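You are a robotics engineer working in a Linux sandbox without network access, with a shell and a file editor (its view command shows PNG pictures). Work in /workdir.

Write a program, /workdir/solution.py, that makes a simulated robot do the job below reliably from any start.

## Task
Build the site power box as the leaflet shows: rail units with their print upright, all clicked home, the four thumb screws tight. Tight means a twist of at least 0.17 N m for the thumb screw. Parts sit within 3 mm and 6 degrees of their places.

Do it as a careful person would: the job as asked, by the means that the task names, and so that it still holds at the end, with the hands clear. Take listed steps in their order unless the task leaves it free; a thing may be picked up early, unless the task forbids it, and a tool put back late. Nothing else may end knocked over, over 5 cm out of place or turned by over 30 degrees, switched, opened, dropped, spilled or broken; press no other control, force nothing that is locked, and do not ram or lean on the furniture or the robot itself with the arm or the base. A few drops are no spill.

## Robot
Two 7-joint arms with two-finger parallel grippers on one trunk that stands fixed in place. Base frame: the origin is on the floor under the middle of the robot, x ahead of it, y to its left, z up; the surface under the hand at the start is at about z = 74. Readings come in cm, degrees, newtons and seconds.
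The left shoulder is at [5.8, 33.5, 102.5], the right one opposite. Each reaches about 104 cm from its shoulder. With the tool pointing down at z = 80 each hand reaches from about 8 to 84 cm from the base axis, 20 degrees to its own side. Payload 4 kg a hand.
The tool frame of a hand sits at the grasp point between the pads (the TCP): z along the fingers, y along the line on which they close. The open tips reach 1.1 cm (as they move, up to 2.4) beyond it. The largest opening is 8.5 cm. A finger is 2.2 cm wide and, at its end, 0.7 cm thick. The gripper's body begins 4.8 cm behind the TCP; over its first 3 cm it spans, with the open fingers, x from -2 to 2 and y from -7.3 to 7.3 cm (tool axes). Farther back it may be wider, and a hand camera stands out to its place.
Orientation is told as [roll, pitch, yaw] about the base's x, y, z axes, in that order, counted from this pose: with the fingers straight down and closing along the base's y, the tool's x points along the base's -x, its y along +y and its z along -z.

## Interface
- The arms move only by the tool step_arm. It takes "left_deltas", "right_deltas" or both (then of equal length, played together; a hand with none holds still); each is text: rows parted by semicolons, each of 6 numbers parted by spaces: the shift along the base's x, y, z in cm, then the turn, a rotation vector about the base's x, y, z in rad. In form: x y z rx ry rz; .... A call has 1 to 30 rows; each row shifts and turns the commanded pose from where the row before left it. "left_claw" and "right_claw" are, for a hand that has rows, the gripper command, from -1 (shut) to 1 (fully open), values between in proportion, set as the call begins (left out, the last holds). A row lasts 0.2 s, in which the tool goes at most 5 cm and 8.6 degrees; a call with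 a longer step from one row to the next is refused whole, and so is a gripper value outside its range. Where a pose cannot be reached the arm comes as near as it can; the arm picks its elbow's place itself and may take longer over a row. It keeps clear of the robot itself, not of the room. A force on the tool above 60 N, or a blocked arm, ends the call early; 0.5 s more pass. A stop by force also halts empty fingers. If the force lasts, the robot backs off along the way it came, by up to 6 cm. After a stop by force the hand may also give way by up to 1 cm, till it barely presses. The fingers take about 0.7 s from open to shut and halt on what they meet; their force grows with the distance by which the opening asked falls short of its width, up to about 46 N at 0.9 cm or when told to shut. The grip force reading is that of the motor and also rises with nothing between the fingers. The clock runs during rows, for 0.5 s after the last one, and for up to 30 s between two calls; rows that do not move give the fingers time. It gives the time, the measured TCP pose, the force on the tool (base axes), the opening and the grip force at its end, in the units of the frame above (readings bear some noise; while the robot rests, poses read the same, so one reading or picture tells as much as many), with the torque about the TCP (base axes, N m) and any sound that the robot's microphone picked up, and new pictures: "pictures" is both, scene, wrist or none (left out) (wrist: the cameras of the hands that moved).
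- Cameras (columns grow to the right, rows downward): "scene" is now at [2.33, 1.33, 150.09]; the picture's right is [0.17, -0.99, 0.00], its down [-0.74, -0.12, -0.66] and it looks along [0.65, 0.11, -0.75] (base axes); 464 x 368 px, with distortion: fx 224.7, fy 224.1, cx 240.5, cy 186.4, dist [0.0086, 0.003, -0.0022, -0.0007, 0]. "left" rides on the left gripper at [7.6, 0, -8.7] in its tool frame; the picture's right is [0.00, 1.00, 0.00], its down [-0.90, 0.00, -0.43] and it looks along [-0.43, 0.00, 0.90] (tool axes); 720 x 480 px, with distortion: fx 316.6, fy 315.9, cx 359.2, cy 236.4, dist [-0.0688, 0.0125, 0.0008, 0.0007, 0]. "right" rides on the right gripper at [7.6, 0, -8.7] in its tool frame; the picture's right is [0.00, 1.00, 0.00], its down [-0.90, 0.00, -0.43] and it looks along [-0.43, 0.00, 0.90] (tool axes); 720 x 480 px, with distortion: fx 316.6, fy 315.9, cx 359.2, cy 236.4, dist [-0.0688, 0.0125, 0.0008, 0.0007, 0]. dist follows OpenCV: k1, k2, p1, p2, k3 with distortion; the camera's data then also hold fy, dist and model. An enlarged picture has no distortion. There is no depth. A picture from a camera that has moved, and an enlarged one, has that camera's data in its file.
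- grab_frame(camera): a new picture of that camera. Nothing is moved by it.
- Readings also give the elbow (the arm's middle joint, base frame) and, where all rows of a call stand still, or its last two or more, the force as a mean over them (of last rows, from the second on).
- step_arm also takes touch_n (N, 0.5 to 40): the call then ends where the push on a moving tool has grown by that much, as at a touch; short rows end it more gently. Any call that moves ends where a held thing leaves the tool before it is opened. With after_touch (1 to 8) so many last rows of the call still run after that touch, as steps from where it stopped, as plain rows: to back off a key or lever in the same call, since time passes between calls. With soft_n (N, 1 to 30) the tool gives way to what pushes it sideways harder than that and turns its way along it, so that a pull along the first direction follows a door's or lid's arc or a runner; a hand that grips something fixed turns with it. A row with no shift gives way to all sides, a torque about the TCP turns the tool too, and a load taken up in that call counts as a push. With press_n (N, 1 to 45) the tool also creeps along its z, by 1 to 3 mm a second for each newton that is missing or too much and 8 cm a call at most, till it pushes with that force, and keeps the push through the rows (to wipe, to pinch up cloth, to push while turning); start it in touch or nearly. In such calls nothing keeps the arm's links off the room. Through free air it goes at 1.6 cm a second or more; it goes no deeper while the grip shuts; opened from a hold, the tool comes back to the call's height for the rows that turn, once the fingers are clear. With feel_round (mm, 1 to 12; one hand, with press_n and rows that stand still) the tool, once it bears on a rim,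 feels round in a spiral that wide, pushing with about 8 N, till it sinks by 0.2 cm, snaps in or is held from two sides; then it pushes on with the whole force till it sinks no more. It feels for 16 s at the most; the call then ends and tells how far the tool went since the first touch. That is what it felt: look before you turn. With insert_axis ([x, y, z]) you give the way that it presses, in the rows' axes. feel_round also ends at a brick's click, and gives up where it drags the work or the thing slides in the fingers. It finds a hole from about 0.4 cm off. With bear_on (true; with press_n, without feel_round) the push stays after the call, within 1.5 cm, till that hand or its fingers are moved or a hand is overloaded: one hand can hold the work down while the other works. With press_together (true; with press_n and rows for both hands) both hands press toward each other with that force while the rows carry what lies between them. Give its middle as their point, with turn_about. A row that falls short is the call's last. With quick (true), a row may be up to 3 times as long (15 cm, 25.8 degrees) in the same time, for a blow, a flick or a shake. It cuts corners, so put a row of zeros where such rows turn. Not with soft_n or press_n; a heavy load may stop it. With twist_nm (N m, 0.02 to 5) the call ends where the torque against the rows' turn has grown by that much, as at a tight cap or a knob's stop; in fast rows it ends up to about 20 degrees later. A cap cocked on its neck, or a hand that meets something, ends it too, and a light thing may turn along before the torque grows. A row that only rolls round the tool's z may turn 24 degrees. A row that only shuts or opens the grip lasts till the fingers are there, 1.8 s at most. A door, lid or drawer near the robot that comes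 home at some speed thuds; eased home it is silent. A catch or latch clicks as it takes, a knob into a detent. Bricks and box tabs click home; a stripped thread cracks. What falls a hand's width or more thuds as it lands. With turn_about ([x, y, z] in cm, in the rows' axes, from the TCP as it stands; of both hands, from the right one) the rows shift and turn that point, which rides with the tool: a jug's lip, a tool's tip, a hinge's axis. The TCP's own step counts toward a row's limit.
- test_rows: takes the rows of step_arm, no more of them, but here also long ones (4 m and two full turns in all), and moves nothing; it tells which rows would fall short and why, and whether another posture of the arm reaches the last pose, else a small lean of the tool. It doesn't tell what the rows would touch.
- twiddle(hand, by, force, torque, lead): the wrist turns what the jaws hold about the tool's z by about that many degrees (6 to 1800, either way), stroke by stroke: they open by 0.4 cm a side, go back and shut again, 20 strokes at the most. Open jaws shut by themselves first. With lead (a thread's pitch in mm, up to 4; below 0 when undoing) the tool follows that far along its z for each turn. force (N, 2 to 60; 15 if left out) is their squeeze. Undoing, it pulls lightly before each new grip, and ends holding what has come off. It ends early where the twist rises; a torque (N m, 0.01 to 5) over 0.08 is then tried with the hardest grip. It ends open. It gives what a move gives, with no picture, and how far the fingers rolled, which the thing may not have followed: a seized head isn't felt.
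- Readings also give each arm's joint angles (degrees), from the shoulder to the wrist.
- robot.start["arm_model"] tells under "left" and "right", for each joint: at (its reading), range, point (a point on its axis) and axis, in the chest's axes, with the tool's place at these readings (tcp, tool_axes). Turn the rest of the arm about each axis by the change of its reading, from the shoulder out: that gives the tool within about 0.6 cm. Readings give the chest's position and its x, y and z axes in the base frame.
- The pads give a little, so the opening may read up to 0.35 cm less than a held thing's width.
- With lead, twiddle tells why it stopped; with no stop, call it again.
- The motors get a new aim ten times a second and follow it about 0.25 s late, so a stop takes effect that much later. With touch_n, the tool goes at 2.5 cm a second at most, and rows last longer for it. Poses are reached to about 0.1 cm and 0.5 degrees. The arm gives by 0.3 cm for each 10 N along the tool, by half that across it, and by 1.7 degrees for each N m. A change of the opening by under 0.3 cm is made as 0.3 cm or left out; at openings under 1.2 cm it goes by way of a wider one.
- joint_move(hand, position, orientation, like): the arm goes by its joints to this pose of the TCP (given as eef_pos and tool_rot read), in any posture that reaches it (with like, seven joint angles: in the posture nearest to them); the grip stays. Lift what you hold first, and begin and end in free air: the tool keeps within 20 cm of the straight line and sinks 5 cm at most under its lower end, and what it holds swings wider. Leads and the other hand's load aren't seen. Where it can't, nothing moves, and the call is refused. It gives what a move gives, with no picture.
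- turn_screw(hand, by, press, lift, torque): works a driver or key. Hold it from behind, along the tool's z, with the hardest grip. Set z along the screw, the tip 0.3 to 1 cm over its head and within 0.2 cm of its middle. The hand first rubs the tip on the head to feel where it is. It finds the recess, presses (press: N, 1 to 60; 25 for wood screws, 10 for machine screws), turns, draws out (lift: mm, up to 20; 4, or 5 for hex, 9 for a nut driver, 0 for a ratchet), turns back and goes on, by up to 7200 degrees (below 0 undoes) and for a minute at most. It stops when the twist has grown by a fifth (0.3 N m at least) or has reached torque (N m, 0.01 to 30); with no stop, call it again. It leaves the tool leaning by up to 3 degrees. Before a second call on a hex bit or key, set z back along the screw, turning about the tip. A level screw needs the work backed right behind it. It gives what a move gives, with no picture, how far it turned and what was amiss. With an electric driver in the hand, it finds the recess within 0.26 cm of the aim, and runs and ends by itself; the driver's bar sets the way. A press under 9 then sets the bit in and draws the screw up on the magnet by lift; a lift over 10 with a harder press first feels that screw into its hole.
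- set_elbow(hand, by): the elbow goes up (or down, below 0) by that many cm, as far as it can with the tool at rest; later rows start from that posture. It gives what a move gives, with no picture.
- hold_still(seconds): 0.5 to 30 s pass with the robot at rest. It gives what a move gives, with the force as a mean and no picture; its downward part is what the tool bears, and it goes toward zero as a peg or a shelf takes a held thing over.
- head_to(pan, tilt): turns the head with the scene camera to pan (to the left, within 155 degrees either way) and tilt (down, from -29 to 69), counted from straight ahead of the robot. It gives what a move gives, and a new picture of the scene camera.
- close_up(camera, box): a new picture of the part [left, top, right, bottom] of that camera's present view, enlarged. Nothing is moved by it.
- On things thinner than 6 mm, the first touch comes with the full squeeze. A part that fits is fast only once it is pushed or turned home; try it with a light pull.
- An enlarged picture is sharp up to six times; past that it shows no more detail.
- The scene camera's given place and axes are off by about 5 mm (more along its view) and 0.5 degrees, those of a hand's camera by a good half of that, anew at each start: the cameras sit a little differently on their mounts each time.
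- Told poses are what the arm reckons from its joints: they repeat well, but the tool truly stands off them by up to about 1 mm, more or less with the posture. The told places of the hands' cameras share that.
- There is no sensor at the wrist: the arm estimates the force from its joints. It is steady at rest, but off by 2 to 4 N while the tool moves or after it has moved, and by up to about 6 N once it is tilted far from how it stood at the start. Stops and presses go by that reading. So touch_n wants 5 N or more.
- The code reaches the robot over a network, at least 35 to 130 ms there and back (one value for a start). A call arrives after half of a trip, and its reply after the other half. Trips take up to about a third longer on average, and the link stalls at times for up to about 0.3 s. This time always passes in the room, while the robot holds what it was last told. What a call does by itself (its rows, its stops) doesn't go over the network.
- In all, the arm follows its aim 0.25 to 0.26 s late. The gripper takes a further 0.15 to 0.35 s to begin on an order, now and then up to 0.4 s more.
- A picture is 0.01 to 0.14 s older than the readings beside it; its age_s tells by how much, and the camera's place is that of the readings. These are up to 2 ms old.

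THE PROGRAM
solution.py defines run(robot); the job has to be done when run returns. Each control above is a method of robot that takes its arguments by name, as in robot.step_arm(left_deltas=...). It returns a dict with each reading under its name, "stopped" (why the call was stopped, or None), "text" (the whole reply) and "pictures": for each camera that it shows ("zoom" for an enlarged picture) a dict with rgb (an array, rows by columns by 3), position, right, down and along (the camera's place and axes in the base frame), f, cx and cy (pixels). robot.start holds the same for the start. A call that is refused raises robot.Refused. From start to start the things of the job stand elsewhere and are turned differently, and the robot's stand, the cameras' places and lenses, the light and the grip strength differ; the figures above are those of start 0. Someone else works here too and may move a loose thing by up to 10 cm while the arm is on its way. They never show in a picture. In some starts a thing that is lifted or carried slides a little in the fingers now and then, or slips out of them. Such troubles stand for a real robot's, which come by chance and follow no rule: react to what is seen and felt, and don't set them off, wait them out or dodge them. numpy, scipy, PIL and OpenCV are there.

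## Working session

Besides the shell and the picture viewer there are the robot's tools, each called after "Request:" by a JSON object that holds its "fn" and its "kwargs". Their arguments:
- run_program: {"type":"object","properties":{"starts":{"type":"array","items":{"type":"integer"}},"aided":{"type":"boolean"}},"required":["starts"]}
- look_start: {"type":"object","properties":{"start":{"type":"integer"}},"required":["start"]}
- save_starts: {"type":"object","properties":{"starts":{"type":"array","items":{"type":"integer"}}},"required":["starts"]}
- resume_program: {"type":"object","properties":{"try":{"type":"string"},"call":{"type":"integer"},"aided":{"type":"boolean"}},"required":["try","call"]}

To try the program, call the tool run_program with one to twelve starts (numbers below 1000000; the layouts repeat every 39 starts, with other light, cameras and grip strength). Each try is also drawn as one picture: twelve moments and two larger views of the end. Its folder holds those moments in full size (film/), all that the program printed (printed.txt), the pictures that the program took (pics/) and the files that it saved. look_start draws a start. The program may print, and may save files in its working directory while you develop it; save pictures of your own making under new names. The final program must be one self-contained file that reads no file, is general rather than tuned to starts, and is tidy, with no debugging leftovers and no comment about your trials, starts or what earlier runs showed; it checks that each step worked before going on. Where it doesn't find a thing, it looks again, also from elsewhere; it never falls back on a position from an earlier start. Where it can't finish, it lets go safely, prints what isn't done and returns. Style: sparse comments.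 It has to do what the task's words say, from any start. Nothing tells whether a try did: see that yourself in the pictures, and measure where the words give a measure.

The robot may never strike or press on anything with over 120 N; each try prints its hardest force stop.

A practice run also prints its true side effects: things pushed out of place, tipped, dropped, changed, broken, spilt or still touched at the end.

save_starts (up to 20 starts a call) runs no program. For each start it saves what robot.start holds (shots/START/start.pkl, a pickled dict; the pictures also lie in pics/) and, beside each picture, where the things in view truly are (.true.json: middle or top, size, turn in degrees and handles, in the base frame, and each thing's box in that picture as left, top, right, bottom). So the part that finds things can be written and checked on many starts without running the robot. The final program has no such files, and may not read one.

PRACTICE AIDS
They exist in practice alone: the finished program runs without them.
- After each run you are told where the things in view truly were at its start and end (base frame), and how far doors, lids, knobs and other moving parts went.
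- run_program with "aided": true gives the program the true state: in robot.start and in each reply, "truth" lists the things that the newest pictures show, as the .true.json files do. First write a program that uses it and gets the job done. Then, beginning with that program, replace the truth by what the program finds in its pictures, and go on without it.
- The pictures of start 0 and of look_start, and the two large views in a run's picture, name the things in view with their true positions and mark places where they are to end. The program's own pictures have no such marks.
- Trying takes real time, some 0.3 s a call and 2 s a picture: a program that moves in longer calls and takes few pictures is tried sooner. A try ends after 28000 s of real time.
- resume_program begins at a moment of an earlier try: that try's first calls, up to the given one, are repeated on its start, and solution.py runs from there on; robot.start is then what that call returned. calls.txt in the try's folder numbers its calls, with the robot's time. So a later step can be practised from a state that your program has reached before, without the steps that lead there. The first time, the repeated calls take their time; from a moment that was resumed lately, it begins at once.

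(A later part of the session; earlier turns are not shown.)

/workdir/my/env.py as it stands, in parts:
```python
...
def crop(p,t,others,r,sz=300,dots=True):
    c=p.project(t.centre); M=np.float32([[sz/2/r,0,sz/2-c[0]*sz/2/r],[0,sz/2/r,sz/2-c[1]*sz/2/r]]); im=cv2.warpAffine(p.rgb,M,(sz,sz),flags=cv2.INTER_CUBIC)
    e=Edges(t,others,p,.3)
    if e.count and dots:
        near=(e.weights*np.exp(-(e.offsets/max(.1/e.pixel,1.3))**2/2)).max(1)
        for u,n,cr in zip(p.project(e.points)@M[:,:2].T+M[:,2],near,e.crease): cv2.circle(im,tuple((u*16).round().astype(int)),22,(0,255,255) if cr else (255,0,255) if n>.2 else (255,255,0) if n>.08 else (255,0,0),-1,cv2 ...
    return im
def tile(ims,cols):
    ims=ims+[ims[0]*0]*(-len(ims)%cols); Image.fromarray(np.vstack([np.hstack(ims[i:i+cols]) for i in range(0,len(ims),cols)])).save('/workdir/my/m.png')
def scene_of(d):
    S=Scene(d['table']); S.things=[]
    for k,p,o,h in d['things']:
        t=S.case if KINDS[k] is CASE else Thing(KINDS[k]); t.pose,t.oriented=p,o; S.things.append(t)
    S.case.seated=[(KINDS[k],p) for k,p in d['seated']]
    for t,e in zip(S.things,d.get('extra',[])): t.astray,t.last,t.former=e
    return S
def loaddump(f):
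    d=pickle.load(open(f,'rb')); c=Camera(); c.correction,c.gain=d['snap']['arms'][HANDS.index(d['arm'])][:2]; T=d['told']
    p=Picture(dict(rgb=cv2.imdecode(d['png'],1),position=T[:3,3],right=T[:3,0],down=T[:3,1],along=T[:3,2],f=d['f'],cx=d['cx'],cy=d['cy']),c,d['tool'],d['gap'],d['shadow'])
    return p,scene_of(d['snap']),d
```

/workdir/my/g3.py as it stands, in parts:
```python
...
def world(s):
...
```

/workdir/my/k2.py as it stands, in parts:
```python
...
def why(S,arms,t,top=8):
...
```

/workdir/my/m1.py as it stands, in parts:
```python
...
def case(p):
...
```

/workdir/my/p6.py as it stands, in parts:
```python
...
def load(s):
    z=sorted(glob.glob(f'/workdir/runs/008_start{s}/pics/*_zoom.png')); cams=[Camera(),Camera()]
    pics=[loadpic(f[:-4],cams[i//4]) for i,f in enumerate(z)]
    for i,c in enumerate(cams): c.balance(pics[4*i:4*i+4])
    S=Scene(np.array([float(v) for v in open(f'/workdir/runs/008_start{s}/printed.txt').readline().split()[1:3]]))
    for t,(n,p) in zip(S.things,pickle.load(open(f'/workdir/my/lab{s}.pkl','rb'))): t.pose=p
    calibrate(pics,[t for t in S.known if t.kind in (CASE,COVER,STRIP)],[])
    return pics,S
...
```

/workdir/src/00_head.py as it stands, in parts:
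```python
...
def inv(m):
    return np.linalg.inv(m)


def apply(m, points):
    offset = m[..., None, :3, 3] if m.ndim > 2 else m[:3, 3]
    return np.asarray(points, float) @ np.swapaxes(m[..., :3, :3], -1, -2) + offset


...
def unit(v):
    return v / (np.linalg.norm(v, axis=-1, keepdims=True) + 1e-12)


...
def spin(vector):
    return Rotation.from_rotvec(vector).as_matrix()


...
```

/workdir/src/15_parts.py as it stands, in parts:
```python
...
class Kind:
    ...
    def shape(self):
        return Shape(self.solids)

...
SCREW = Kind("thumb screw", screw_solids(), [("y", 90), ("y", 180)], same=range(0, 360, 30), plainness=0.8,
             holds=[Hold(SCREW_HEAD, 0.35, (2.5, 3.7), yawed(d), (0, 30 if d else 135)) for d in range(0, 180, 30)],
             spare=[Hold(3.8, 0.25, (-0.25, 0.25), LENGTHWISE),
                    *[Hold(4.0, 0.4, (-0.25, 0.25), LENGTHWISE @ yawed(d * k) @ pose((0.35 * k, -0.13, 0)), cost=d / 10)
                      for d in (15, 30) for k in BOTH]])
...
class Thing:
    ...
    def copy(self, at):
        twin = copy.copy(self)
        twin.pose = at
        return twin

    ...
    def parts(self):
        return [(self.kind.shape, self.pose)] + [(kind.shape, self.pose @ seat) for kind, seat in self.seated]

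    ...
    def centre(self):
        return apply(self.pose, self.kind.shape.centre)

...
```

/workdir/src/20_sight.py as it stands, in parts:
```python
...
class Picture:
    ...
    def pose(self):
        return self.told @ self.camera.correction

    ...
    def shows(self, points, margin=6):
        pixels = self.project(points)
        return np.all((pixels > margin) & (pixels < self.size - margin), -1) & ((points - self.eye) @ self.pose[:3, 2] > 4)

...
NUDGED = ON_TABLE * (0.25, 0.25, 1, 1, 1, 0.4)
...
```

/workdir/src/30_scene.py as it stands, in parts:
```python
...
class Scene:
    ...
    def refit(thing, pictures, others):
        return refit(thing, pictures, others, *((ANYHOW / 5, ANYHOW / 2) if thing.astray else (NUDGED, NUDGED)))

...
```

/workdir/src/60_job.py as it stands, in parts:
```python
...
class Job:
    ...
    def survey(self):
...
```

```bash
cd /workdir; cat src/30_scene.py; cat my/dbg.py my/e1.py my/e5.py my/k1.py my/k2.py my/env.py my/build.sh my/ed.py
```

```text
# ---------------------------------------------------------------- the table and what is on it

LARGE = [[CASE], [COVER], [STRIP]]
SMALL = [OUTLETS + RAIL_UNITS, [BUSBAR, GLAND], [WINDOW], [SCREW]]
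SURE, CONVINCING, BELIED = 0.72, 0.55, 0.4
UNSEEN = Shape([block("black", 3, 3, (0, 0.3))])


def table_middle(shot):
    """Finds the teal table top in the head camera's picture."""
    xs, ys = np.arange(0, 141.0), np.arange(-110, 111.0)
    points = apply(inv(camera_pose(shot)), grid(xs, ys, [TABLE_Z]))
    lens = np.array([[shot["f"], 0, shot["cx"]], [0, shot["fy"], shot["cy"]], [0, 0, 1.0]])
    pixels = cv2.projectPoints(points, np.zeros(3), np.zeros(3), lens, np.array(shot["dist"], float))[0]
    light = np.log(cv2.remap(np.asarray(shot["rgb"]), np.float32(pixels.reshape(len(xs), len(ys), 2)), None, cv2.INTER_LINEAR) + 5.0)
    hue = light[..., 1:] - light[..., :1]
    sample = hue[35:95, 60:170].reshape(-1, 2)
    sample = sample[(sample[:, 0] > 0.12) & (sample[:, 0] > sample[:, 1] - 0.15)]
    teal = np.exp(-(np.linalg.norm(hue - np.median(sample[sample[:, 1] > np.median(sample[:, 1])], 0), axis=-1) / 0.15) ** 4)
    cover = cv2.boxFilter(teal, -1, tuple(int(v) for v in 2 * TABLE_HALF[::-1]), borderType=cv2.BORDER_CONSTANT)
    i, j = np.unravel_index(cover.argmax(), cover.shape)
    return np.array([xs[i], ys[j]]) - 0.5


class Scene:
    """What is believed about the things on the table."""

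    def __init__(self, table):
        self.table, self.case, self.blocked = table, Thing(CASE), []
        self.things = [self.case, Thing(LEAFLET), Thing(STRIP)] + [Thing(kind) for kind, _ in STEPS]

    @property
    def known(self):
        return [t for t in self.things if t.pose is not None]

    @property
    def lost(self):
        return [t for t in self.things if t.pose is None]

    def parts(self, *but):
        return [part for t in self.known if t not in but for part in t.parts]

    def relief(self, *but):
        doubtful = [part for t in self.lost if t.former is not None for part in t.copy(t.former).parts]
        return Relief(self.table, self.parts(*but) + doubtful + self.blocked)

    def block(self, place):
        """Keeps away from a place at which something unseen was felt."""
        self.blocked.append((UNSEEN, pose(np.r_[place[:2, 3], TABLE_Z])))

    def align(self, pictures):
        """Corrects the table's middle by where the pictures show its edges."""
        offsets = spaced(-6, 6, 0.2)
        for axis in (0, 1):
            rim = grid(*[(-half, half) if k == axis else spaced(6 - half, half - 6, 2) for k, half in enumerate(TABLE_HALF)], [0])
            along, scores = np.eye(3)[axis], 0
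            points = np.r_[self.table, TABLE_Z] + rim + offsets[:, None, None] * along
            for picture in pictures:
                for reach in (-0.6, -0.2, 0.2, 0.6):
                    bare = likeness(picture.sample(picture.project(points + reach * np.sign(rim) * along)), 0)
                    scores -= np.sign(reach) * np.sum(bare * picture.shows(points, 15), 1)
            self.table[axis] += offsets[scores.argmax()]

    def find_leaflet(self, pictures):
        """The leaflet stands on the far half of the table and faces the robot."""
        places = np.r_[self.table, TABLE_Z] + grid(spaced(0, 25, 0.7), spaced(-40, 40, 1.0), [0])
        poses, evidence = pose(places, turn("z", -90)), Evidence(LEAFLET, pictures, self.parts(), self.table)
        leaflet = next(t for t in self.things if t.kind is LEAFLET)
        leaflet.pose = poses[np.concatenate([evidence.scores(part, 1500) for part in np.array_split(poses, 10)]).argmax()]
        fit(leaflet, pictures, self.parts(leaflet), blurs=(1.0, *ROUGH))
        leaflet.merit = judge(leaflet, pictures, self.parts(leaflet))

    def guesses(self, kind, count, pictures, single):
        """Fitted poses of a kind among what the pictures leave unexplained, as (merit, thing)."""
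        known, chosen, results = self.parts(), [], []
        seated, looks = self.case.seated * (kind is CASE), kind
        if seated:
            solids = kind.solids + [moved(solid, seat) for part, seat in seated for solid in part.solids]
            looks = Kind(kind.name, solids, colour="yellow" if COVER in dict(seated) else "floor")
        searches = [Search(looks, picture, known, self.table) for picture in pictures]
        spots = [(amount * (1 - 0.4 * np.abs(2 * np.divide(cell, s.own.shape) - 1).max() ** 4), k, cell)
                 for k, s in enumerate(searches) for amount, cell in s.spots(count + 3)]
        for _, k, cell in sorted(spots, reverse=True):
            place = searches[k].places[cell]
            if len(chosen) < 2 * count + 3 and sum(np.linalg.norm(place - other) < 0.7 * kind.shape.radius for other in chosen) < 2:
                chosen.append(place)
                for score, at in searches[k].best(cell):
                    guess = Thing(kind, at)
                    guess.seated = seated
                    inward = np.min(TABLE_HALF - np.abs(guess.centre[:2] - self.table))
                    if score > 0 and inward > -0.5:
                        fit(guess, [pictures[k]], known)
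                        shares = [exposure(guess, p, known) if p is pictures[k] or not single else 0 for p in pictures]
                        views = [p for p, share in zip(pictures, shares) if share > 0.3]
                        if views:
                            fit(guess, views, known, blurs=FINE)
                            likely = min(1, 0.4 + max(shares)) * (0.7 if guess.pose[2, 2] < -0.9 else 1) * (0.8 if inward < 1 else 1)
                            results.append((judge(guess, views, known) * likely, guess))
        return results

    def search(self, pictures, groups=(*LARGE, *SMALL), single=False, levels=(SURE, CONVINCING, CONVINCING)):
        """Looks for lost things on the table, large ones first, and takes the most convincing guesses first."""
        for group, least in itertools.product(groups, levels):
            wanted = [t.kind for t in self.lost if t.kind in group]
            guesses = [g for kind in dict.fromkeys(wanted) for g in self.guesses(kind, wanted.count(kind), pictures, single)]
            for merit, guess in sorted(guesses, key=lambda g: -g[0]):
                thing = next((t for t in self.lost if t.kind is guess.kind), None)
                if thing and merit > least * guess.kind.plainness and not any(guess.overlaps(t) for t in self.known):
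                    thing.astray, thing.trust, thing.merit = False, 1, merit
                    self.accept(thing, guess.pose, pictures)

    def trace(self, thing, pictures, around):
        """Where near a place the pictures hint at a lost thing."""
        known = self.parts()
        amount, spot = next(Evidence(thing.kind, pictures, known, self.table).spots(around, Relief(self.table, known), 1))
        return spot if amount > 0.7 and thing.kind.shape.radius < 10 else around

    def hunt(self, thing, pictures, around):
        """Looks near a place for a lost thing in any pose, also on top of others."""
        kind, known = thing.kind, self.parts()
        relief, evidence = Relief(self.table, known), Evidence(kind, pictures, known, self.table)
        spots = list(evidence.spots(around, relief, 3))
        found = [candidate for amount, spot in spots if amount >= 0.6 * spots[0][0] for candidate in evidence.poses(spot, relief)]
        starts = [at for _, at in sorted(found, key=lambda candidate: -candidate[0])[:12]]
        if self.case.pose is not None:
            starts += [raised(self.case.pose @ pose(place), 0.4) for wanted, place in STEPS[len(self.case.seated):][:1] if wanted is kind]
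        guesses = [Thing(kind, at) for at in starts]
        for guess in guesses:
            fit(guess, pictures, known, ANYHOW)
        guesses += [guess.copy(guess.pose @ pose(2 * kind.shape.centre * Z, turn("x", 180))) for guess in guesses if kind in (GLAND, WINDOW)]
        poses, merits = np.array([guess.pose for guess in guesses]), np.array([judge(guess, pictures, known) for guess in guesses])
        scores = evidence.scores(poses, 1000)
        merits *= (scores > 0.02) & (apply(poses, kind.shape.corners)[..., 2].min(1) > TABLE_Z - 0.5)
        best = np.argmax(merits + 0.5 * scores / max(scores.max(), 0.1) + 0.02 * poses[:, 2, 2])
        thing.merit, thing.score = merits[best], scores[best]
        if merits[best] > CONVINCING * kind.plainness:
            thing.astray, thing.trust = not kind.at_rest(poses[best]), 1
            self.accept(thing, poses[best], pictures)

    def recheck(self, pictures):
        """Takes back lost things that are still where they were; they are less readily doubted again."""
        for thing in self.lost:
            trial, others = thing.copy(thing.former), self.parts()
            if thing.former is not None and (views := [p for p in pictures if exposure(trial, p, others) > 0.4]):
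                thing.merit = self.refit(trial, views, others)
                if thing.merit > CONVINCING * thing.kind.plainness:
                    thing.trust += 1
                    self.accept(thing, trial.pose, views)

    def confirm(self, picture, focus, carried=()):
        """Refits the things near a point that the picture shows; those that it belies are lost."""
        for thing in self.known:
            if thing.kind is LEAFLET or np.linalg.norm(thing.centre - focus) > 13 + thing.kind.shape.radius:
                continue
            trial, others = thing.copy(thing.pose), self.parts(thing) + list(carried)
            share = exposure(thing, picture, others) * (2 if thing.kind.shape.radius > 10 else 1)
            if share > 0.35:
                thing.merit = self.refit(trial, [picture], others)
                if thing.merit * thing.trust < BELIED * thing.kind.plainness * min(1, share + 0.2):
                    self.lose(thing)
                elif share > 0.5 or thing is self.case:
                    self.accept(thing, trial.pose, [picture], carried)
            elif share > 0.08 and thing is self.case:
                fit(trial, [picture], others, NUDGED * (0.3, 0.3, 1, 1, 1, 0.05), blurs=FINE)
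                thing.put(trial.pose)

    @staticmethod
    def refit(thing, pictures, others):
        return refit(thing, pictures, others, *((ANYHOW / 5, ANYHOW / 2) if thing.astray else (NUDGED, NUDGED)))

    def accept(self, thing, at, pictures, carried=()):
        thing.put(at)
        thing.oriented |= orient(thing, [p for p in pictures if p.shows(thing.centre)], self.parts(thing) + list(carried))
        thing.put(thing.pose)

    def lose(self, thing, gone=False):
        """Gives up a thing's pose; unless it is known to be gone from there, that pose is checked again first."""
        thing.last, thing.former, thing.pose = thing.centre, None if gone else thing.pose, None
        thing.oriented = len(thing.kind.alike) <= len(thing.kind.same)

    def strangers(self, picture, carried=()):
        """Places on the table where the picture shows something unexplained."""
        search = Search(SCREW, picture, self.parts() + list(carried), self.table)
        inside = np.all(np.abs(search.places[..., :2] - self.table) < TABLE_HALF - 3, -1)
        odd = cv2.erode(np.uint8(search.free & inside & (search.bare < 0.02)), np.ones((6, 6)), borderValue=0)
        count, _, stats, middles = cv2.connectedComponentsWithStats(odd)
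        return [search.places[int(row), int(column)] for (column, row), size in zip(middles[1:], stats[1:, 4]) if size > 25]


# ======== DEBUG
import time, pickle, traceback, os, re
LOG = open("log.txt", "w")
def log(*a):
    print(*a, file=LOG, flush=True)
def fmt(m):
    return "%s t%.0f h%.0f" % (np.round(m[:3, 3], 2), np.degrees(np.arccos(min(1, abs(m[2, 2])))), heading(m))
def diff(a, b):
    d = inv(a) @ b
    return "%s %s" % (np.round(d[:3, 3], 2), np.round(np.degrees(rotvec(d[:3, :3])), 1))
NCALL, TRUTH, JOB = [0], [None], [None]
_call = Arm.call
def call(self, control, **arguments):
    if control == "joint_move": log("  joints", self.reading("joint angles"), "like", arguments.get("like"), np.round(arguments["position"]), np.round(arguments["orientation"]))
    reply = _call(self, control, **arguments)
    NCALL[0] += 1
    if reply.get("truth"): TRUTH[0] = reply["truth"]
    opts = {k: (v.count(";") + 1 if isinstance(v, str) else np.round(v, 2).tolist()) for k, v in arguments.items() if k not in ("hand", "camera", "box")}
    extra = [l for l in reply["text"].split("\n") if not re.match(r"(left|right|chest|head|time_s)[_ :]", l) and l.strip() and l != reply["stopped"]]
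    if control != "close_up":
        log("#%d %.0fs %s %s" % (NCALL[0], reply["time_s"], control[:5], " ".join("%s=%s" % (k.replace("left_", "L").replace("right_", "R"), v) for k, v in opts.items())),
            "| %s t%.0f F%s g%.2f" % (self.tool[:3, 3].round(2), tilt(self.tool), self.reading("wrist_force").round(0), self.gap),
            "STOP " + re.sub(r"stopped in row|\(\w+ hand\)|; the commanded pose now lies on the row's line, as far along as the tool got", "", reply["stopped"]).replace("the force on the tool changed by as much as was asked", "touch") if reply["stopped"] else "", " / ".join(extra)[:VERBOSE])
    return reply
VERBOSE = 400
Arm.call = call
def draw(p, things, name):
    im = p.rgb.copy()
    for t in things:
        if not p.shows(t.centre, -250): continue
        e = Edges(t, [q for o in things if o is not t for q in o.parts], p, .2)
        if not e.count: continue
        near = (e.weights * np.exp(-(e.offsets / max(.06 / e.pixel, 1.3)) ** 2 / 2)).max(1)
        for u, n, c in zip(p.project(e.points), near, e.crease):
            cv2.circle(im, tuple((u * 16).round().astype(int)), 12, (0, 255, 255) if c else (255, 0, 255) if n > .15 else (255, 255, 0) if n > .04 else (255, 0, 0), -1, cv2.LINE_AA, 4)
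    cv2.imwrite(name, im[..., ::-1], [1, 88])
_picture = Arm.picture
LAST = [None]
def picture(self, box, shadow=0.25):
    p = LAST[0] = _picture(self, box, shadow)
    p.call = NCALL[0]
    d = dict(png=cv2.imencode(".png", p.rgb)[1], told=p.told, f=p.focal, cx=p.middle[0], cy=p.middle[1], tool=self.tool, gap=self.gap, shadow=shadow, arm=self.name,
             held=self.held and KINDS.index(self.held.kind), hold=self.hold, planned=self.held and inv(self.grasp.tool), truth=TRUTH[0], snap=snapshot(JOB[0]))
    pickle.dump(d, open("p%03d.pkl" % NCALL[0], "wb"))
    return LAST[0]
Arm.picture = picture
def truth_error(t):
    if not TRUTH[0] or t.kind in (SCREW, WINDOW, STRIP, LEAFLET): return ""
    d = min([q for q in TRUTH[0] if t.kind.name.split()[0] in q["name"]] or TRUTH[0], key=lambda q: np.linalg.norm(q["centre"] - t.centre))
    return "e%s" % np.round(t.centre - d["centre"], 1)
_look = Job.look
def look(self, arm, focus, *a):
    for t in self.scene.known: t.merit = None
    before, hold = {t: t.pose for t in self.scene.known}, arm.hold
    r = _look(self, arm, focus, *a)
    draw(LAST[0], self.scene.known + ([arm.held] if arm.held else []), "v%03d.jpg" % NCALL[0])
    log("  look v%03d" % NCALL[0], "odd", [o.round() for o in r], "; ".join("%s %.2f %s" % (t.kind.name[:6], t.merit, "LOST" if t.pose is None else "d%.2f%s %s" % (np.linalg.norm(t.centre - apply(p, t.kind.shape.centre)), "o" * t.oriented, truth_error(t))) for t, p in before.items() if t.merit is not None))
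    if arm.held: log("  hold %.2f" % arm.held.merit, np.round(apply(arm.hold, arm.held.kind.shape.centre) - apply(hold, arm.held.kind.shape.centre), 2), np.round(np.degrees(rotvec(arm.hold[:3, :3] @ hold[:3, :3].T)), 1), truth_error(arm.held))
    return r
Job.look = look
_take = Job.take
def take(self, move):
    log("TAKE", move.thing.kind.name, move.arm.name, "cost %.1f w%.1f tilt %.0f/%.0f" % (move.cost, move.grasp.width, tilt(move.tool), -1 if move.place is None else tilt(move.goal @ move.grasp.tool)), fmt(move.thing.pose), "astray" * move.thing.astray, "->", "seat" if move.anchor else "any" if move.place is None else fmt(move.goal))
    return _take(self, move)
Job.take = take
_drag = Job.drag
def drag(self, move):
    log("NOTE DRAG", move.thing.kind.name, move.arm.name, "t%.0f" % tilt(move.tool), fmt(move.thing.pose), "->", fmt(move.goal)); _drag(self, move)
Job.drag = drag
_init = Job.__init__
def init(self, robot):
    _init(self, robot); JOB[0] = self
Job.__init__ = init
_search, _lose = Scene.search, Scene.lose
def search(self, *a, **k):
    before = self.lost; _search(self, *a, **k)
    if 0 < len(before) < 8 and len(self.lost) < len(before): log("NOTE search@%d" % NCALL[0], " ".join("%s:%s" % (t.kind.name[:5], "-" if t.pose is None else "%.2f%s" % (t.merit, t.centre.round().astype(int))) for t in before))
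_hunt, _recheck = Scene.hunt, Scene.recheck
def hunt(self, thing, pictures, around):
    t0 = time.process_time(); _hunt(self, thing, pictures, around)
    log("NOTE hunt@%d %s %.2f/%.2f" % (NCALL[0], thing.kind.name[:5], thing.merit, thing.score), "-" if thing.pose is None else "%s z%s%s %s" % (thing.centre.round(1), thing.pose[2, :3].round(1), "A" * thing.astray, truth_error(thing)), "%.0fs" % (time.process_time() - t0))
    pickle.dump(dict(kind=KINDS.index(thing.kind), around=around, calls=[p.call for p in pictures], pose=thing.pose), open("h%03d.pkl" % NCALL[0], "wb"))
    for p in pictures: draw(p, self.known, "v%03d.jpg" % p.call)
def recheck(self, pictures):
    before = self.lost; _recheck(self, pictures)
    for t in before:
        if t.pose is not None: log("NOTE back@%d %s %.2f" % (NCALL[0], t.kind.name[:5], t.merit))
Scene.hunt, Scene.recheck = hunt, recheck
def lose(self, thing, gone=False):
    log("NOTE lost@%d %s %.2f" % (NCALL[0], thing.kind.name[:5], getattr(thing, "merit", None) or 0)); _lose(self, thing, gone)
Scene.search, Scene.lose = search, lose
_survey = Job.survey
def survey(self):
    _survey(self)
    log("SURVEY lost", [t.kind.name for t in self.scene.lost], "; ".join("%s %.2f%s %s" % (t.kind.name[:6], t.merit, "o" * t.oriented, np.round(t.centre).astype(int)) for t in self.scene.known))
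    for a in self.arms: log(" cam", a.camera.gain.round(2), diff(np.eye(4), a.camera.correction))
Job.survey = survey
KINDS = [CASE, LEAFLET, STRIP] + [k for k, _ in STEPS]
def snapshot(job):
    s = job.scene
    return dict(table=s.table, active=job.active.name, seated=[(KINDS.index(k), p) for k, p in s.case.seated],
                things=[(KINDS.index(t.kind), t.pose, t.oriented, t.handled) for t in s.things], extra=[(t.astray, t.last, t.former) for t in s.things],
                joints=[a.reading("joint angles") for a in job.arms], arms=[(a.camera.correction, a.camera.gain, a.mount, a.aim, a.opening) for a in job.arms], call=NCALL[0])
_advance = Job.advance
def advance(self, kind, seat):
    pickle.dump(snapshot(self), open("s%03d.pkl" % NCALL[0], "wb"))
    log("== %s at call %d cpu %.0f real %.0f" % (kind.name, NCALL[0], time.process_time(), time.time() - T0))
    return _advance(self, kind, seat)
Job.advance = advance
T0 = time.time()
def restore(robot, path):
    d = pickle.load(open(path, "rb"))
    first = pickle.load(open("/workdir/shots/0/start.pkl", "rb"))
    class R:
        start = {**first, **{k: v for k, v in robot.start.items() if k != "pictures"}}
        def __getattr__(self, k): return getattr(robot, k)
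    job = Job(R())
    job.scene = Scene(d["table"]); job.scene.things = []
    for k, p, o, h in d["things"]:
        t = job.scene.case if KINDS[k] is CASE else Thing(KINDS[k])
        t.pose, t.oriented, t.handled = p, o, h
        job.scene.things.append(t)
    for t, e in zip(job.scene.things, d.get("extra", [])): t.astray, t.last, t.former = e
    job.scene.case.seated = [(KINDS[k], p) for k, p in d["seated"]]
    for a, v in zip(job.arms, d["arms"]): a.camera.correction, a.camera.gain, a.mount, a.aim, a.opening = v
    job.active = job.arms[HANDS.index(d["active"])]
    NCALL[0] = d["call"]
    return job
def guarded(f):
    try: f()
    except Exception:
        log(traceback.format_exc()); print(traceback.format_exc().strip().split("\n")[-1])
    print("calls", NCALL[0], "cpu %.0f real %.0f" % (time.process_time(), time.time() - T0))
_run = run
def run(robot):
    guarded(lambda: _run(robot))
    job = JOB[0]
    def f():
        c = job.scene.case
        if c.pose is not None:
            p = job.overlook(c.centre, 30); draw(p, job.scene.known, 'end.jpg'); cv2.imwrite('end_raw.jpg', p.rgb[..., ::-1])
        job.park(job.active)
    guarded(f)
def run(robot):
    def f():
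        job = Job(robot); job.survey(); S = job.scene
        pickle.dump(snapshot(job), open("survey.pkl", "wb"))
        for t in [t for t in S.known if t.kind.holds]:
            seat = raised(pose(dict(STEPS)[t.kind]), .6 * (t.kind is SCREW))
            big = [o for o in S.known if o is not t and o.kind.holds]
            for k in range(4):
                try:
                    if S.lost: job.recover()
                    if t.pose is None: log("NOTE STILL LOST"); break
                    if np.isfinite(Planner(S, job.arms, t, seat, *big).taking.min()):
                        if k: log("NOTE FREE", t.kind.name, fmt(t.pose))
                        break
                    log("NOTE TIGHT", t.kind.name, fmt(t.pose))
                    job.find = lambda kind: [t] if t.pose is not None else Job.find(job, kind)
                    m = job.approach(t.kind, seat)
                    if m.anchor is not None: log("NOTE direct"); break
                    if not m.grasp.width: job.drag(m)
                    else: job.take(m); job.set_down(m)
                except Failed as e:
                    log("FAILED", e); job.let_go()
        print("lost", [t.kind.name for t in S.lost])
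    guarded(f)
import sys
ARGS=sys.argv[1:]
exec(open('/workdir/my/g3.py').read().replace("__name__=='__main__'","False"))
np.set_printoptions(suppress=True,linewidth=200,precision=1)
def state(run,call):
    d=pickle.load(open(f'/workdir/runs/{run}/s{call:03d}.pkl','rb')); S=scene_of(d)
    for t,e in zip(S.things,d['things']): t.handled=e[3]
    _,arms=world(int(run.split('start')[1])%39)
    for a,v,j in zip(arms,d['arms'],d['joints']):
        a.camera.correction,a.camera.gain,a.mount,a.aim,a.opening=v; a.readings[a.name+'_joint angles']=j; a.readings[a.name+'_finger_gap']=8.5
    return S,arms,d
exec(open('/workdir/my/k1.py').read())
def why(S,arms,t,top=8):
    G=grasps_of(t.kind,True); R=S.relief(t); rows=[]
    lift=R.lacking(t.pose,bulk_points(t.kind),3)+1
    print(t.kind.name,t.centre,'local',apply(inv(S.case.pose),t.centre),'h',round(heading(t.pose@pose(rotation=turn('y',-90)))),'lift',lift)
    T=t.pose@G.tools; ok=(tilt(T)<76)&(np.abs(T[:,2,1])<.2)
    for f in np.unique(G.families[ok]):
        k=np.flatnonzero(G.families==f); k=k[G.openings[k]==G.openings[k].min()]
        room=np.array([R.lacking(T[k],pts,l) for l,pts in enumerate(hand_points(G.widths[k[0]],G.openings[k[0]]))]).T; i=room.max(1).argmin()
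        st=[np.max([a.kinematics.strain(raised(T[k[i]],h)) for h in (0,lift)]) for a in arms]; st0=[a.kinematics.strain(T[k[i]]) for a in arms]
        rows.append((max(room[i].max(),0)+3*(min(st)>99),'w%.1f t%.0f z%s x%s lack %s strain %s %s'%(G.widths[k[0]],tilt(T[k[i]]),T[k[i],:3,2],T[k[i],:3,0],room[i].round(2).tolist(),np.array(st0),np.array(st))))
    for _,r in sorted(rows)[:top]: print('  ',r)
import glob,json,pickle,time,os
from PIL import Image
exec(''.join(open(f).read() for f in sorted(glob.glob('/workdir/src/*.py'))))
def truth(s):
    T={}
    for f in glob.glob(f'/workdir/shots/{s%39}/pics/*.true.json'):
        d=json.load(open(f))
        for t in (d if isinstance(d,list) else d['things']): T[t['name'],tuple(t['centre'])]=t
    return list(T.values())
MOUNT=pose([7.6,0,-8.7],np.array([[0,1,0],[-.9026,0,-.4305],[-.4305,0,.9026]]).T)
def loadpic(f,cam,gap=8.5):
    d=json.load(open(f+'.json')); d['rgb']=np.array(Image.open(f+'.png').convert('RGB'))
    return Picture(d,cam,camera_pose(d)@inv(MOUNT),gap)
def overlay(p,things,others=[]):
    im=p.rgb.copy()
    for t in things:
        e=Edges(t,[q for o in things if o is not t for q in o.parts]+others,p,.2)
        if not e.count: continue
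        near=(e.weights*np.exp(-(e.offsets/max(.06/e.pixel,1.3))**2/2)).max(1)
        for u,n,c in zip(p.project(e.points),near,e.crease): cv2.circle(im,tuple((u*16).round().astype(int)),12,(0,255,255) if c else (255,0,255) if n>.15 else (255,0,0) if n>.04 else (0,0,0),-1,cv2.LINE_AA,4)
    return im
def show(ims,cols=2,f='/workdir/my/m.png',k=1):
    ims=[cv2.resize(i,(int(720*k),int(482*k)),interpolation=cv2.INTER_AREA) for i in ims]; ims+= [ims[0]*0]*(-len(ims)%cols)
    Image.fromarray(np.vstack([np.hstack(ims[i:i+cols]) for i in range(0,len(ims),cols)])).save(f)
def loadsurvey(run,n=6):
    z=sorted(glob.glob(f'/workdir/runs/{run}/pics/*_zoom.png'))[:2*n]; cams=[Camera(),Camera()]
    pics=[loadpic(f[:-4],cams[i//n]) for i,f in enumerate(z)]
    for i,c in enumerate(cams): c.balance(pics[n*i:n*i+n])
    return pics,cams
KINDS=[CASE,LEAFLET,STRIP]+[k for k,_ in STEPS]
def loadscene(f,cams=None):
    d=pickle.load(open(f,'rb')); S=Scene(d['table']); S.things=[]
    for k,p,o,h in d['things']:
        t=S.case if KINDS[k] is CASE else Thing(KINDS[k]); t.pose,t.oriented=p,o; S.things.append(t)
    S.case.seated=[(KINDS[k],p) for k,p in d['seated']]
    if cams:
        for c,a in zip(cams[::-1],d['arms']): c.correction,c.gain=a[:2]
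    return S
def crop(p,t,others,r,sz=300,dots=True):
    c=p.project(t.centre); M=np.float32([[sz/2/r,0,sz/2-c[0]*sz/2/r],[0,sz/2/r,sz/2-c[1]*sz/2/r]]); im=cv2.warpAffine(p.rgb,M,(sz,sz),flags=cv2.INTER_CUBIC)
    e=Edges(t,others,p,.3)
    if e.count and dots:
        near=(e.weights*np.exp(-(e.offsets/max(.1/e.pixel,1.3))**2/2)).max(1)
        for u,n,cr in zip(p.project(e.points)@M[:,:2].T+M[:,2],near,e.crease): cv2.circle(im,tuple((u*16).round().astype(int)),22,(0,255,255) if cr else (255,0,255) if n>.2 else (255,255,0) if n>.08 else (255,0,0),-1,cv2.LINE_AA,4)
    return im
def tile(ims,cols):
    ims=ims+[ims[0]*0]*(-len(ims)%cols); Image.fromarray(np.vstack([np.hstack(ims[i:i+cols]) for i in range(0,len(ims),cols)])).save('/workdir/my/m.png')
def scene_of(d):
    S=Scene(d['table']); S.things=[]
    for k,p,o,h in d['things']:
        t=S.case if KINDS[k] is CASE else Thing(KINDS[k]); t.pose,t.oriented=p,o; S.things.append(t)
    S.case.seated=[(KINDS[k],p) for k,p in d['seated']]
    for t,e in zip(S.things,d.get('extra',[])): t.astray,t.last,t.former=e
    return S
def loaddump(f):
    d=pickle.load(open(f,'rb')); c=Camera(); c.correction,c.gain=d['snap']['arms'][HANDS.index(d['arm'])][:2]; T=d['told']
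    p=Picture(dict(rgb=cv2.imdecode(d['png'],1),position=T[:3,3],right=T[:3,0],down=T[:3,1],along=T[:3,2],f=d['f'],cx=d['cx'],cy=d['cy']),c,d['tool'],d['gap'],d['shadow'])
    return p,scene_of(d['snap']),d
cd /workdir; cat src/*.py "$@" > solution.py; python -c "import ast;ast.parse(open('solution.py').read())"
def sub(f,a,b):
    import glob
    f=glob.glob('/workdir/src/'+f+'*')[0] if f[0].isdigit() else '/workdir/'+f
    s=open(f).read(); assert s.count(a)==1,(f,s.count(a),a); open(f,'w').write(s.replace(a,b))
def between(f,a,b,new):
    import glob
    f=glob.glob('/workdir/src/'+f+'*')[0] if f[0].isdigit() else '/workdir/'+f
    s=open(f).read(); i=s.index(a); j=s.index(b,i+1) if b else len(s); open(f,'w').write(s[:i]+new+s[j:])
```

```bash
cd /workdir; ls runs/024_start82 runs/024_start95; cat > /tmp/k.py <<'E'
exec(open('/workdir/my/env.py').read())
ims=[]
for f in ['p065','p074','p087','p096']:
    p,S,d=loaddump(f'/workdir/runs/024_start95/{f}.pkl')
    t=min([t for t in S.known if t.kind is SCREW],key=lambda t:np.linalg.norm(t.centre[:2]-[79,-8]))
    ims.append(crop(p,t,S.parts(t),70))
d=pickle.load(open('/workdir/runs/024_start82/survey.pkl','rb')); S=scene_of(d)
t=min([t for t in S.known if t.kind is SCREW],key=lambda t:np.linalg.norm(t.centre[:2]-[54.7,18.3]))
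print(t.pose.round(2), S.case.pose.round(2), apply(inv(S.case.pose),t.centre))
for f in sorted(glob.glob('/workdir/runs/024_start82/p*.pkl')):
    p,_,_=loaddump(f)
    if p.shows(t.centre): ims.append(crop(p,t,S.parts(t),50,dots=False))
tile(ims[:12],4)
E
python /tmp/k.py; grep -n "TAKE\|FAILED\|NOTE\|g2\.\|g3\." runs/024_start95/log.txt | cut -c1-220 | head -60
```

```text
runs/024_start82:
calls.txt
film
film.png
log.txt
p005.pkl
p007.pkl
p009.pkl
p011.pkl
p013.pkl
p016.pkl
p018.pkl
p020.pkl
p022.pkl
p024.pkl
p026.pkl
p028.pkl
p034.pkl
pics
printed.txt
solution.py
survey.pkl
v028.jpg
v034.jpg

runs/024_start95:
calls.txt
film
film.png
log.txt
p005.pkl
p007.pkl
p009.pkl
p011.pkl
p013.pkl
p016.pkl
p018.pkl
p020.pkl
p022.pkl
p024.pkl
p026.pkl
p028.pkl
p030.pkl
p032.pkl
p034.pkl
p038.pkl
p040.pkl
p042.pkl
p044.pkl
p047.pkl
p049.pkl
p052.pkl
p058.pkl
p065.pkl
p072.pkl
p074.pkl
p081.pkl
p084.pkl
p087.pkl
p094.pkl
p096.pkl
p103.pkl
p106.pkl
p112.pkl
pics
printed.txt
solution.py
survey.pkl
v052.jpg
v058.jpg
v065.jpg
v074.jpg
v087.jpg
v096.jpg
v106.jpg
v112.jpg
[[-0.   -0.99 -0.14 55.01]
 [ 0.   -0.14  0.99 16.38]
 [-1.    0.    0.   75.1 ]
 [ 0.    0.    0.    1.  ]] [[ 0.    1.    0.   65.07]
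 [-1.    0.    0.   15.06]
 [ 0.    0.    1.   74.  ]
 [ 0.    0.    0.    1.  ]] [ -3.21169382 -10.3166197    1.1       ]
30:NOTE search@49 circu:0.89[ 46 -51  75]
34:NOTE TIGHT thumb screw [77.6 21.7 75.1] t90 h-99
38:TAKE thumb screw left cost 6.6 w4.0 tilt 8/8 [77.69 21.62 75.1 ] t90 h-100  -> [71.27 20.82 75.1 ] t90 h111
41:#55 151s step_ Ldeltas=1 Lclaw=-1.0 | [77.4  19.65 76.8 ] t7 F[1. 1. 1.] g3.93  
42:#56 152s step_ Ldeltas=2 | [77.48 19.64 78.29] t7 F[ 1.  2. -0.] g3.93  
43:#57 157s step_ Ldeltas=22 | [70.51 22.72 78.76] t8 F[1. 1. 0.] g3.93  
46:#59 158s step_ Ldeltas=1 | [70.52 22.62 78.73] t8 F[1. 1. 0.] g3.93  
47:#60 159s step_ Ldeltas=2 touch_n=10 | [70.47 22.64 76.77] t8 F[-0.  1.  3.] g3.93  
50:NOTE FREE thumb screw [71.24 20.81 75.1 ] t90 h111
51:NOTE TIGHT thumb screw [79.21 -8.17 75.1 ] t90 h-121
55:TAKE thumb screw right cost 9.4 w4.0 tilt 15/15 [79.37 -8.29 75.1 ] t90 h-122  -> [ 61.07 -28.27  75.1 ] t90 h-121
58:#68 183s step_ Rdeltas=1 Rclaw=-1.0 | [78.35 -9.99 77.29] t15 F[-1.  1. -2.] g2.57 STOP  1 : the held thing left the tool; the commanded pose is now the measured one 
61:NOTE lost@70 thumb 0.94
62:FAILED the fingers did not close on the thumb screw
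64:NOTE search@72 thumb:0.71[78 -9 75]
65:NOTE TIGHT thumb screw [79.02 -7.41 75.1 ] t90 h-108
68:TAKE thumb screw right cost 8.5 w4.0 tilt 15/15 [79.38 -7.56 75.1 ] t90 h-115  -> [ 60.7 -28.1  75.1] t90 h-108
71:#77 204s step_ Rdeltas=1 Rclaw=-1.0 | [78.6  -9.36 77.27] t16 F[ 1. -0.  4.] g2.61  
74:NOTE lost@79 thumb 0.77
75:FAILED the fingers did not close on the thumb screw
79:NOTE search@84 thumb:0.66[79 -8 75]
80:NOTE TIGHT thumb screw [79.04 -6.38 75.1 ] t90 h-102
84:TAKE thumb screw right cost 8.5 w3.8 tilt 15/15 [79.24 -6.83 75.1 ] t90 h-106  -> [ 60.49 -28.04  75.1 ] t90 h-102
87:#90 237s step_ Rdeltas=1 Rclaw=-1.0 | [78.54 -8.63 77.47] t15 F[0. 1. 3.] g2.51  
90:NOTE lost@92 thumb 0.76
91:FAILED the fingers did not close on the thumb screw
93:NOTE search@94 thumb:0.58[79 -8 75]
94:NOTE TIGHT thumb screw [79.69 -5.96 75.1 ] t90 h-109
97:TAKE thumb screw right cost 8.4 w4.0 tilt 23/23 [79.69 -6.34 75.1 ] t90 h-111  -> [44.66 14.36 75.1 ] t90 h41
100:#99 259s step_ Rdeltas=1 Rclaw=-1.0 | [78.78 -8.12 77.2 ] t23 F[ 0. -0.  3.] g2.64  
103:NOTE lost@101 thumb 0.84
104:FAILED the fingers did not close on the thumb screw
106:NOTE search@103 thumb:0.59[79 -7 75]
107:NOTE TIGHT thumb screw [53.18 13.53 75.1 ] t90 h-93
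111:TAKE thumb screw left cost 4.9 w3.8 tilt 0/0 [53.23 13.49 75.1 ] t90 h-90  -> [50.65 13.68 75.1 ] t90 h-123
114:#109 285s step_ Ldeltas=1 Lclaw=-1.0 | [53.25 11.6  76.6 ] t0 F[ 1.  2. -1.] g3.80  
115:#110 286s step_ Ldeltas=2 | [53.24 11.62 78.11] t0 F[ 0.  2. -2.] g3.80  
116:#111 288s step_ Ldeltas=8 | [49.53 12.11 81.14] t0 F[ 1.  1. -0.] g3.80  
119:#113 289s step_ Ldeltas=1 | [49.56 12.2  81.12] t0 F[ 1.  1. -0.] g3.80  
120:#114 292s step_ Ldeltas=3 touch_n=10 | [49.54 12.24 76.6 ] t0 F[1. 1. 1.] g3.80 STOP  3 : touch 
123:NOTE FREE thumb screw [50.73 13.72 75.1 ] t90 h-124
```

View /workdir/my/m.png

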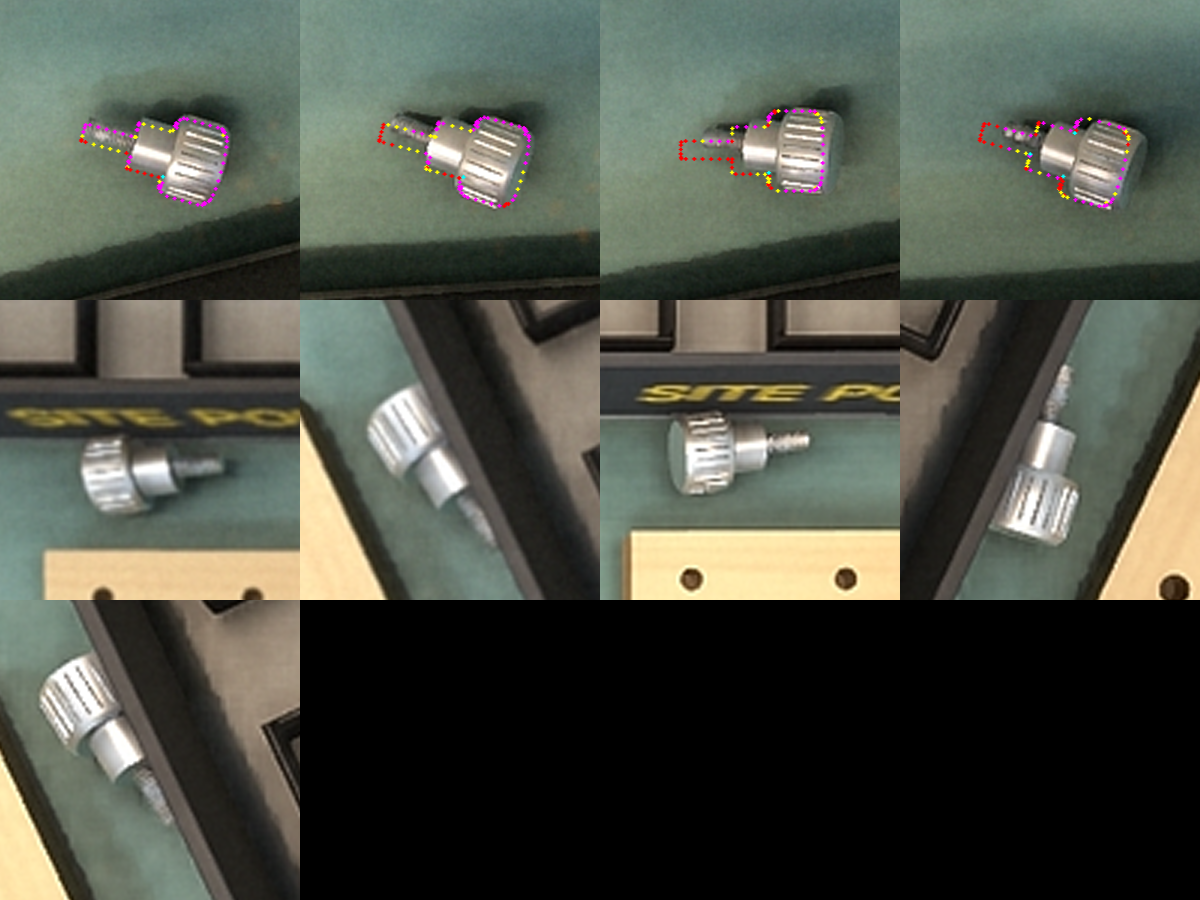

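```bash
cd /workdir; cat my/g3.py; cat > /tmp/k.py <<'E'
exec(open('/workdir/my/k2.py').read())
d=pickle.load(open('/workdir/runs/024_start82/survey.pkl','rb')); S=scene_of(d); _,arms=world(4)
t=min([t for t in S.known if t.kind is SCREW],key=lambda t:np.linalg.norm(t.centre[:2]-[54.7,18.3]))
why(S,arms,t,12)
for f in ['p065','p074','p087','p096']:
    p,S,d=loaddump(f'/workdir/runs/024_start95/{f}.pkl')
    t=min([t for t in S.known if t.kind is SCREW],key=lambda t:np.linalg.norm(t.centre[:2]-[79,-8]))
    o=S.parts(t); m0=refit(t,[p],o,NUDGED,NUDGED); 
    c=apply(t.pose,[0,0,2.5]); ax=unit(np.cross(t.pose[:3,2],Z))
    u=t.copy(pose(c)@pose(rotation=spin(ax*np.radians(18)))@pose(-c)@t.pose); print(f,'level %.2f'%m0,'tilted',round(refit(u,[p],o,NUDGED,NUDGED),2),u.pose[2,2].round(2)*100, apply(u.pose,SCREW.shape.corners)[:,2].min())
E
python /tmp/k.py; grep -h -A12 "TAKE thumb" runs/02[03]_*/log.txt runs/018*/log.txt | grep "  hold" | cut -c1-100 | head -40
```

```text
import sys
exec(open('/workdir/my/env.py').read())
NAMES={'power box case':CASE,'power box cover':COVER,'copper busbar':BUSBAR,'cable gland':GLAND,'yellow site outlet':YELLOW_OUTLET,'blue site outlet':BLUE_OUTLET,**{k.name:k for k in RAIL_UNITS}}
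class Rob: pass
def world(s):
    r=Rob(); r.start=pickle.load(open(f'/workdir/shots/{s}/start.pkl','rb')); rd=dict(r.start); arms=[Arm(r,h,rd) for h in HANDS]
    S=Scene(table_middle(r.start['pictures']['scene']))
    if os.path.exists(f'/workdir/my/lab{s}.pkl'):
        for t,(n,p) in zip(S.things,pickle.load(open(f'/workdir/my/lab{s}.pkl','rb'))):
            if t.kind in (LEAFLET,STRIP,SCREW,WINDOW): t.pose=p
    else:
        S.things[1].pose=pose([S.table[0]+12,S.table[1],74],turn('z',-90)); S.things[2].pose=pose([S.table[0]-23,S.table[1]-2,74],turn('z',90))
    for d in truth(s):
        k=NAMES[d['name']]; t=next((t for t in S.lost if t.kind is k),None)
        if t: t.pose=pose(np.array(d['centre'])*(1,1,0),turn('z',d['yaw']+180*(d['tilt']>0 and k in OUTLETS)))@k.rests[int(d['tilt']>0)]; t.oriented=True
    return S,arms
def sim(S,arms,s,limit=16):
    out=[]; t0=time.time(); n=0
    for kind,place in STEPS:
        seat=pose(place); o=kind.name[:4]+':'; worst=0
        for tries in range(6):
            things=[t for t in S.known if t.kind is kind]
            if not things: break
            try: m=next_move(S,arms,things,raised(seat,.6*(kind is SCREW)))
            except Failed as e: o+='FAIL%s'%things[0].centre.round(); S.things.remove(things[0]); worst=99; break
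            n+=1; worst=max(worst,m.cost,20*(m.thing.kind is not kind))
            o+='%s%s%.0f/%.0f%s(%.0f)'%('*'*(m.thing.kind is not kind),m.arm.name[0],tilt(m.tool),tilt(m.goal@m.grasp.tool),'W'*int(m.grasp.width>7)+'L'*int(not upright(m.goal)),m.cost)
            m.arm.aim=raised(m.goal@m.grasp.tool,8); m.thing.pose=m.goal; m.thing.handled+=1
            if m.anchor is S.case: S.things.remove(m.thing); break
        else: o+='LOOP'; worst=99
        if kind is SCREW:
            try: a,st=best_stroke(S,arms,None,seat); o+='t%.0f'%tilt(st[0])
            except Failed: o+='NOSTROKE'; worst=99
        S.case.seated.append((kind,seat))
        if worst>limit: out.append(o)
    print(s,S.case.pose[:2,3].round(),'n',n,'t%.0f'%(time.time()-t0),' '.join(out),flush=True)
if __name__=='__main__':
  for s in map(int,sys.argv[1:]): sim(*world(s),s,20)
thumb screw [54.7 18.3 75.1] local [ -3.2 -10.3   1.1] h 98 lift 8.400001525878906
   w3.8 t23 z[ 0.4  0.1 -0.9] x[-0.9 -0.1 -0.4] lack [0.03, -1.5, -3.5] strain [1.  0.5] [1.  0.5]
   w3.8 t23 z[ 0.4  0.1 -0.9] x[0.9 0.1 0.4] lack [0.03, -1.5, -4.38] strain [1.  0.5] [1.  0.5]
   w4.0 t30 z[ 0.5 -0.1 -0.9] x[ 0.9 -0.1  0.5] lack [0.4, -0.94, -2.97] strain [3.4 1.1] [3.4 1.1]
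   w4.0 t30 z[ 0.5 -0.1 -0.9] x[-0.9  0.1 -0.5] lack [0.4, -0.94, -2.87] strain [3.4 1.1] [3.4 1.1]
   w4.0 t23 z[ 0.4 -0.  -0.9] x[ 0.9 -0.1  0.4] lack [0.53, -1.35, -4.21] strain [1.8 1. ] [1.8 1. ]
   w4.0 t23 z[ 0.4 -0.  -0.9] x[-0.9  0.1 -0.4] lack [0.53, -1.35, -3.33] strain [1.8 1. ] [1.8 1. ]
   w4.0 t15 z[ 0.3 -0.  -1. ] x[ 1.  -0.1  0.3] lack [0.72, -1.71, -4.92] strain [0.7 1. ] [0.7 1. ]
   w4.0 t15 z[ 0.3 -0.  -1. ] x[-1.   0.1 -0.3] lack [0.72, -1.71, -4.72] strain [0.7 1. ] [0.7 1. ]
   w3.8 t30 z[ 0.5  0.1 -0.9] x[-0.9 -0.1 -0.5] lack [0.73, -0.94, -2.89] strain [2.  0.5] [2.  0.5]
   w3.8 t30 z[ 0.5  0.1 -0.9] x[0.9 0.1 0.5] lack [0.73, -0.94, -2.99] strain [2.  0.5] [2.  0.5]
   w3.8 t45 z[ 0.7  0.1 -0.7] x[-0.7 -0.1 -0.7] lack [0.87, -0.01, 0.21] strain [3.4 0.8] [3.4 0.8]
   w3.8 t45 z[ 0.7  0.1 -0.7] x[0.7 0.1 0.7] lack [0.87, -0.01, -0.2] strain [3.8 0.8] [3.8 0.8]
p065 level 0.94 tilted 0.86 31.0 74.06921778956735
p074 level 0.77 tilted 0.89 31.0 74.06953655548688
p087 level 0.76 tilted 0.83 31.0 74.06942632565955
p096 level 0.84 tilted 0.87 31.0 74.06946732870264
  hold 0.92 [ 0.05  0.09 -0.01] [-0.1 -0.2  0. ] 
  hold 0.87 [-0.02  0.03  0.2 ] [-0.1  0.4 -0. ] 
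  hold 0.98 [ 0.05  0.07 -0.05] [-0.  -0.5  0. ] 
  hold 0.85 [ 0.17  0.02 -0.11] [0.1 0.9 0.3] 
  hold 0.97 [ 0.   -0.11  0.02] [-0.   0.4 -0.1] 
  hold 0.94 [-0.15  0.02 -0.03] [ 0.  -0.5  0.1] 
  hold 0.95 [-0.18 -0.03  0.03] [ 0. -0. -0.] 
  hold 0.91 [ 0.02  0.06 -0.18] [-0.1  0.6  0.1] 
  hold 0.93 [-0.23  0.05  0.05] [-0.   0.8  0. ] 
  hold 0.99 [-0.09  0.04  0.12] [-0.   0.9  0. ] 
  hold 0.86 [-0.09  0.17 -0.09] [-0.   1.1 -0. ] 
  hold 0.97 [-0.11  0.02  0.17] [0.1 0.8 0.1] 
  hold 0.83 [ 0.04  0.14 -0.13] [-0.1  0.3  0. ] 
  hold 0.99 [-0.09  0.03  0.18] [-0.   1.1  0. ] 
  hold 0.91 [-0.02  0.09 -0.08] [-0.1 -0.5  0. ] 
  hold 0.97 [-0.03  0.1   0.04] [-0.   0.6  0.1] 
  hold 0.92 [-0.13  0.07 -0.05] [-0.1 -0.3 -0. ] 
  hold 0.98 [-0.13  0.05  0.02] [-0.   0.5 -0. ] 
  hold 0.95 [-0.16  0.01  0.11] [-0.1  0.4 -0.1] 
  hold 0.87 [ 0.23 -0.02 -0.11] [0.  0.7 0. ] 
  hold 0.99 [-0.04  0.05 -0.08] [-0.1 -0.2 -0.1] 
  hold 0.94 [ 0.04 -0.03 -0.19] [ 0.   1.3 -0.2] 
  hold 0.98 [-0.12 -0.04  0.17] [0. 1. 0.] 
  hold 0.94 [ 0.08 -0.01 -0.2 ] [-0.   0.8 -0.2] 
  hold 0.97 [-0.1  -0.05  0.06] [0.1 0.8 0. ] 
  hold 0.79 [-0.07  0.09  0.03] [-0.1 -0.1  0. ] 
  hold 0.66 [0.02 0.03 0.07] [-0.   0.1 -0. ] 
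  hold 0.80 [-0.05  0.06 -0.19] [-0.1  0.8  0.1] 
  hold 0.74 [-0.    0.02  0.07] [-0. -0.  0.] 
  hold 0.78 [-0.21 -0.02  0.01] [-0.  -0.1 -0. ] 
  hold 0.70 [ 0.1   0.11 -0.12] [-0.   0.3 -0. ] 
  hold 0.90 [-0.18 -0.05  0.15] [-0.   0.8 -0. ] 
  hold 0.80 [ 0.21  0.1  -0.09] [ 0.  -0.1  0.3] 
  hold 0.82 [ 0.1  -0.04 -0.07] [ 0.  -0.3 -0. ] 
  hold 0.72 [-0.05  0.08 -0.01] [-0.1 -0.4 -0.1] 
  hold 0.91 [ 0.16 -0.06 -0.23] [-0.   1.2 -0.1] 
  hold 0.94 [-0.09 -0.05  0.08] [ 0.   0.9 -0. ] 
  hold 0.72 [ 0.07 -0.04 -0.09] [ 0.1 -0.2 -0.1] 
  hold 0.61 [-0.02 -0.01 -0.06] [ 0.  -0.4 -0. ] 
  hold 0.80 [ 0.01 -0.03 -0.12] [-0.  -0.  -0.1] 
```

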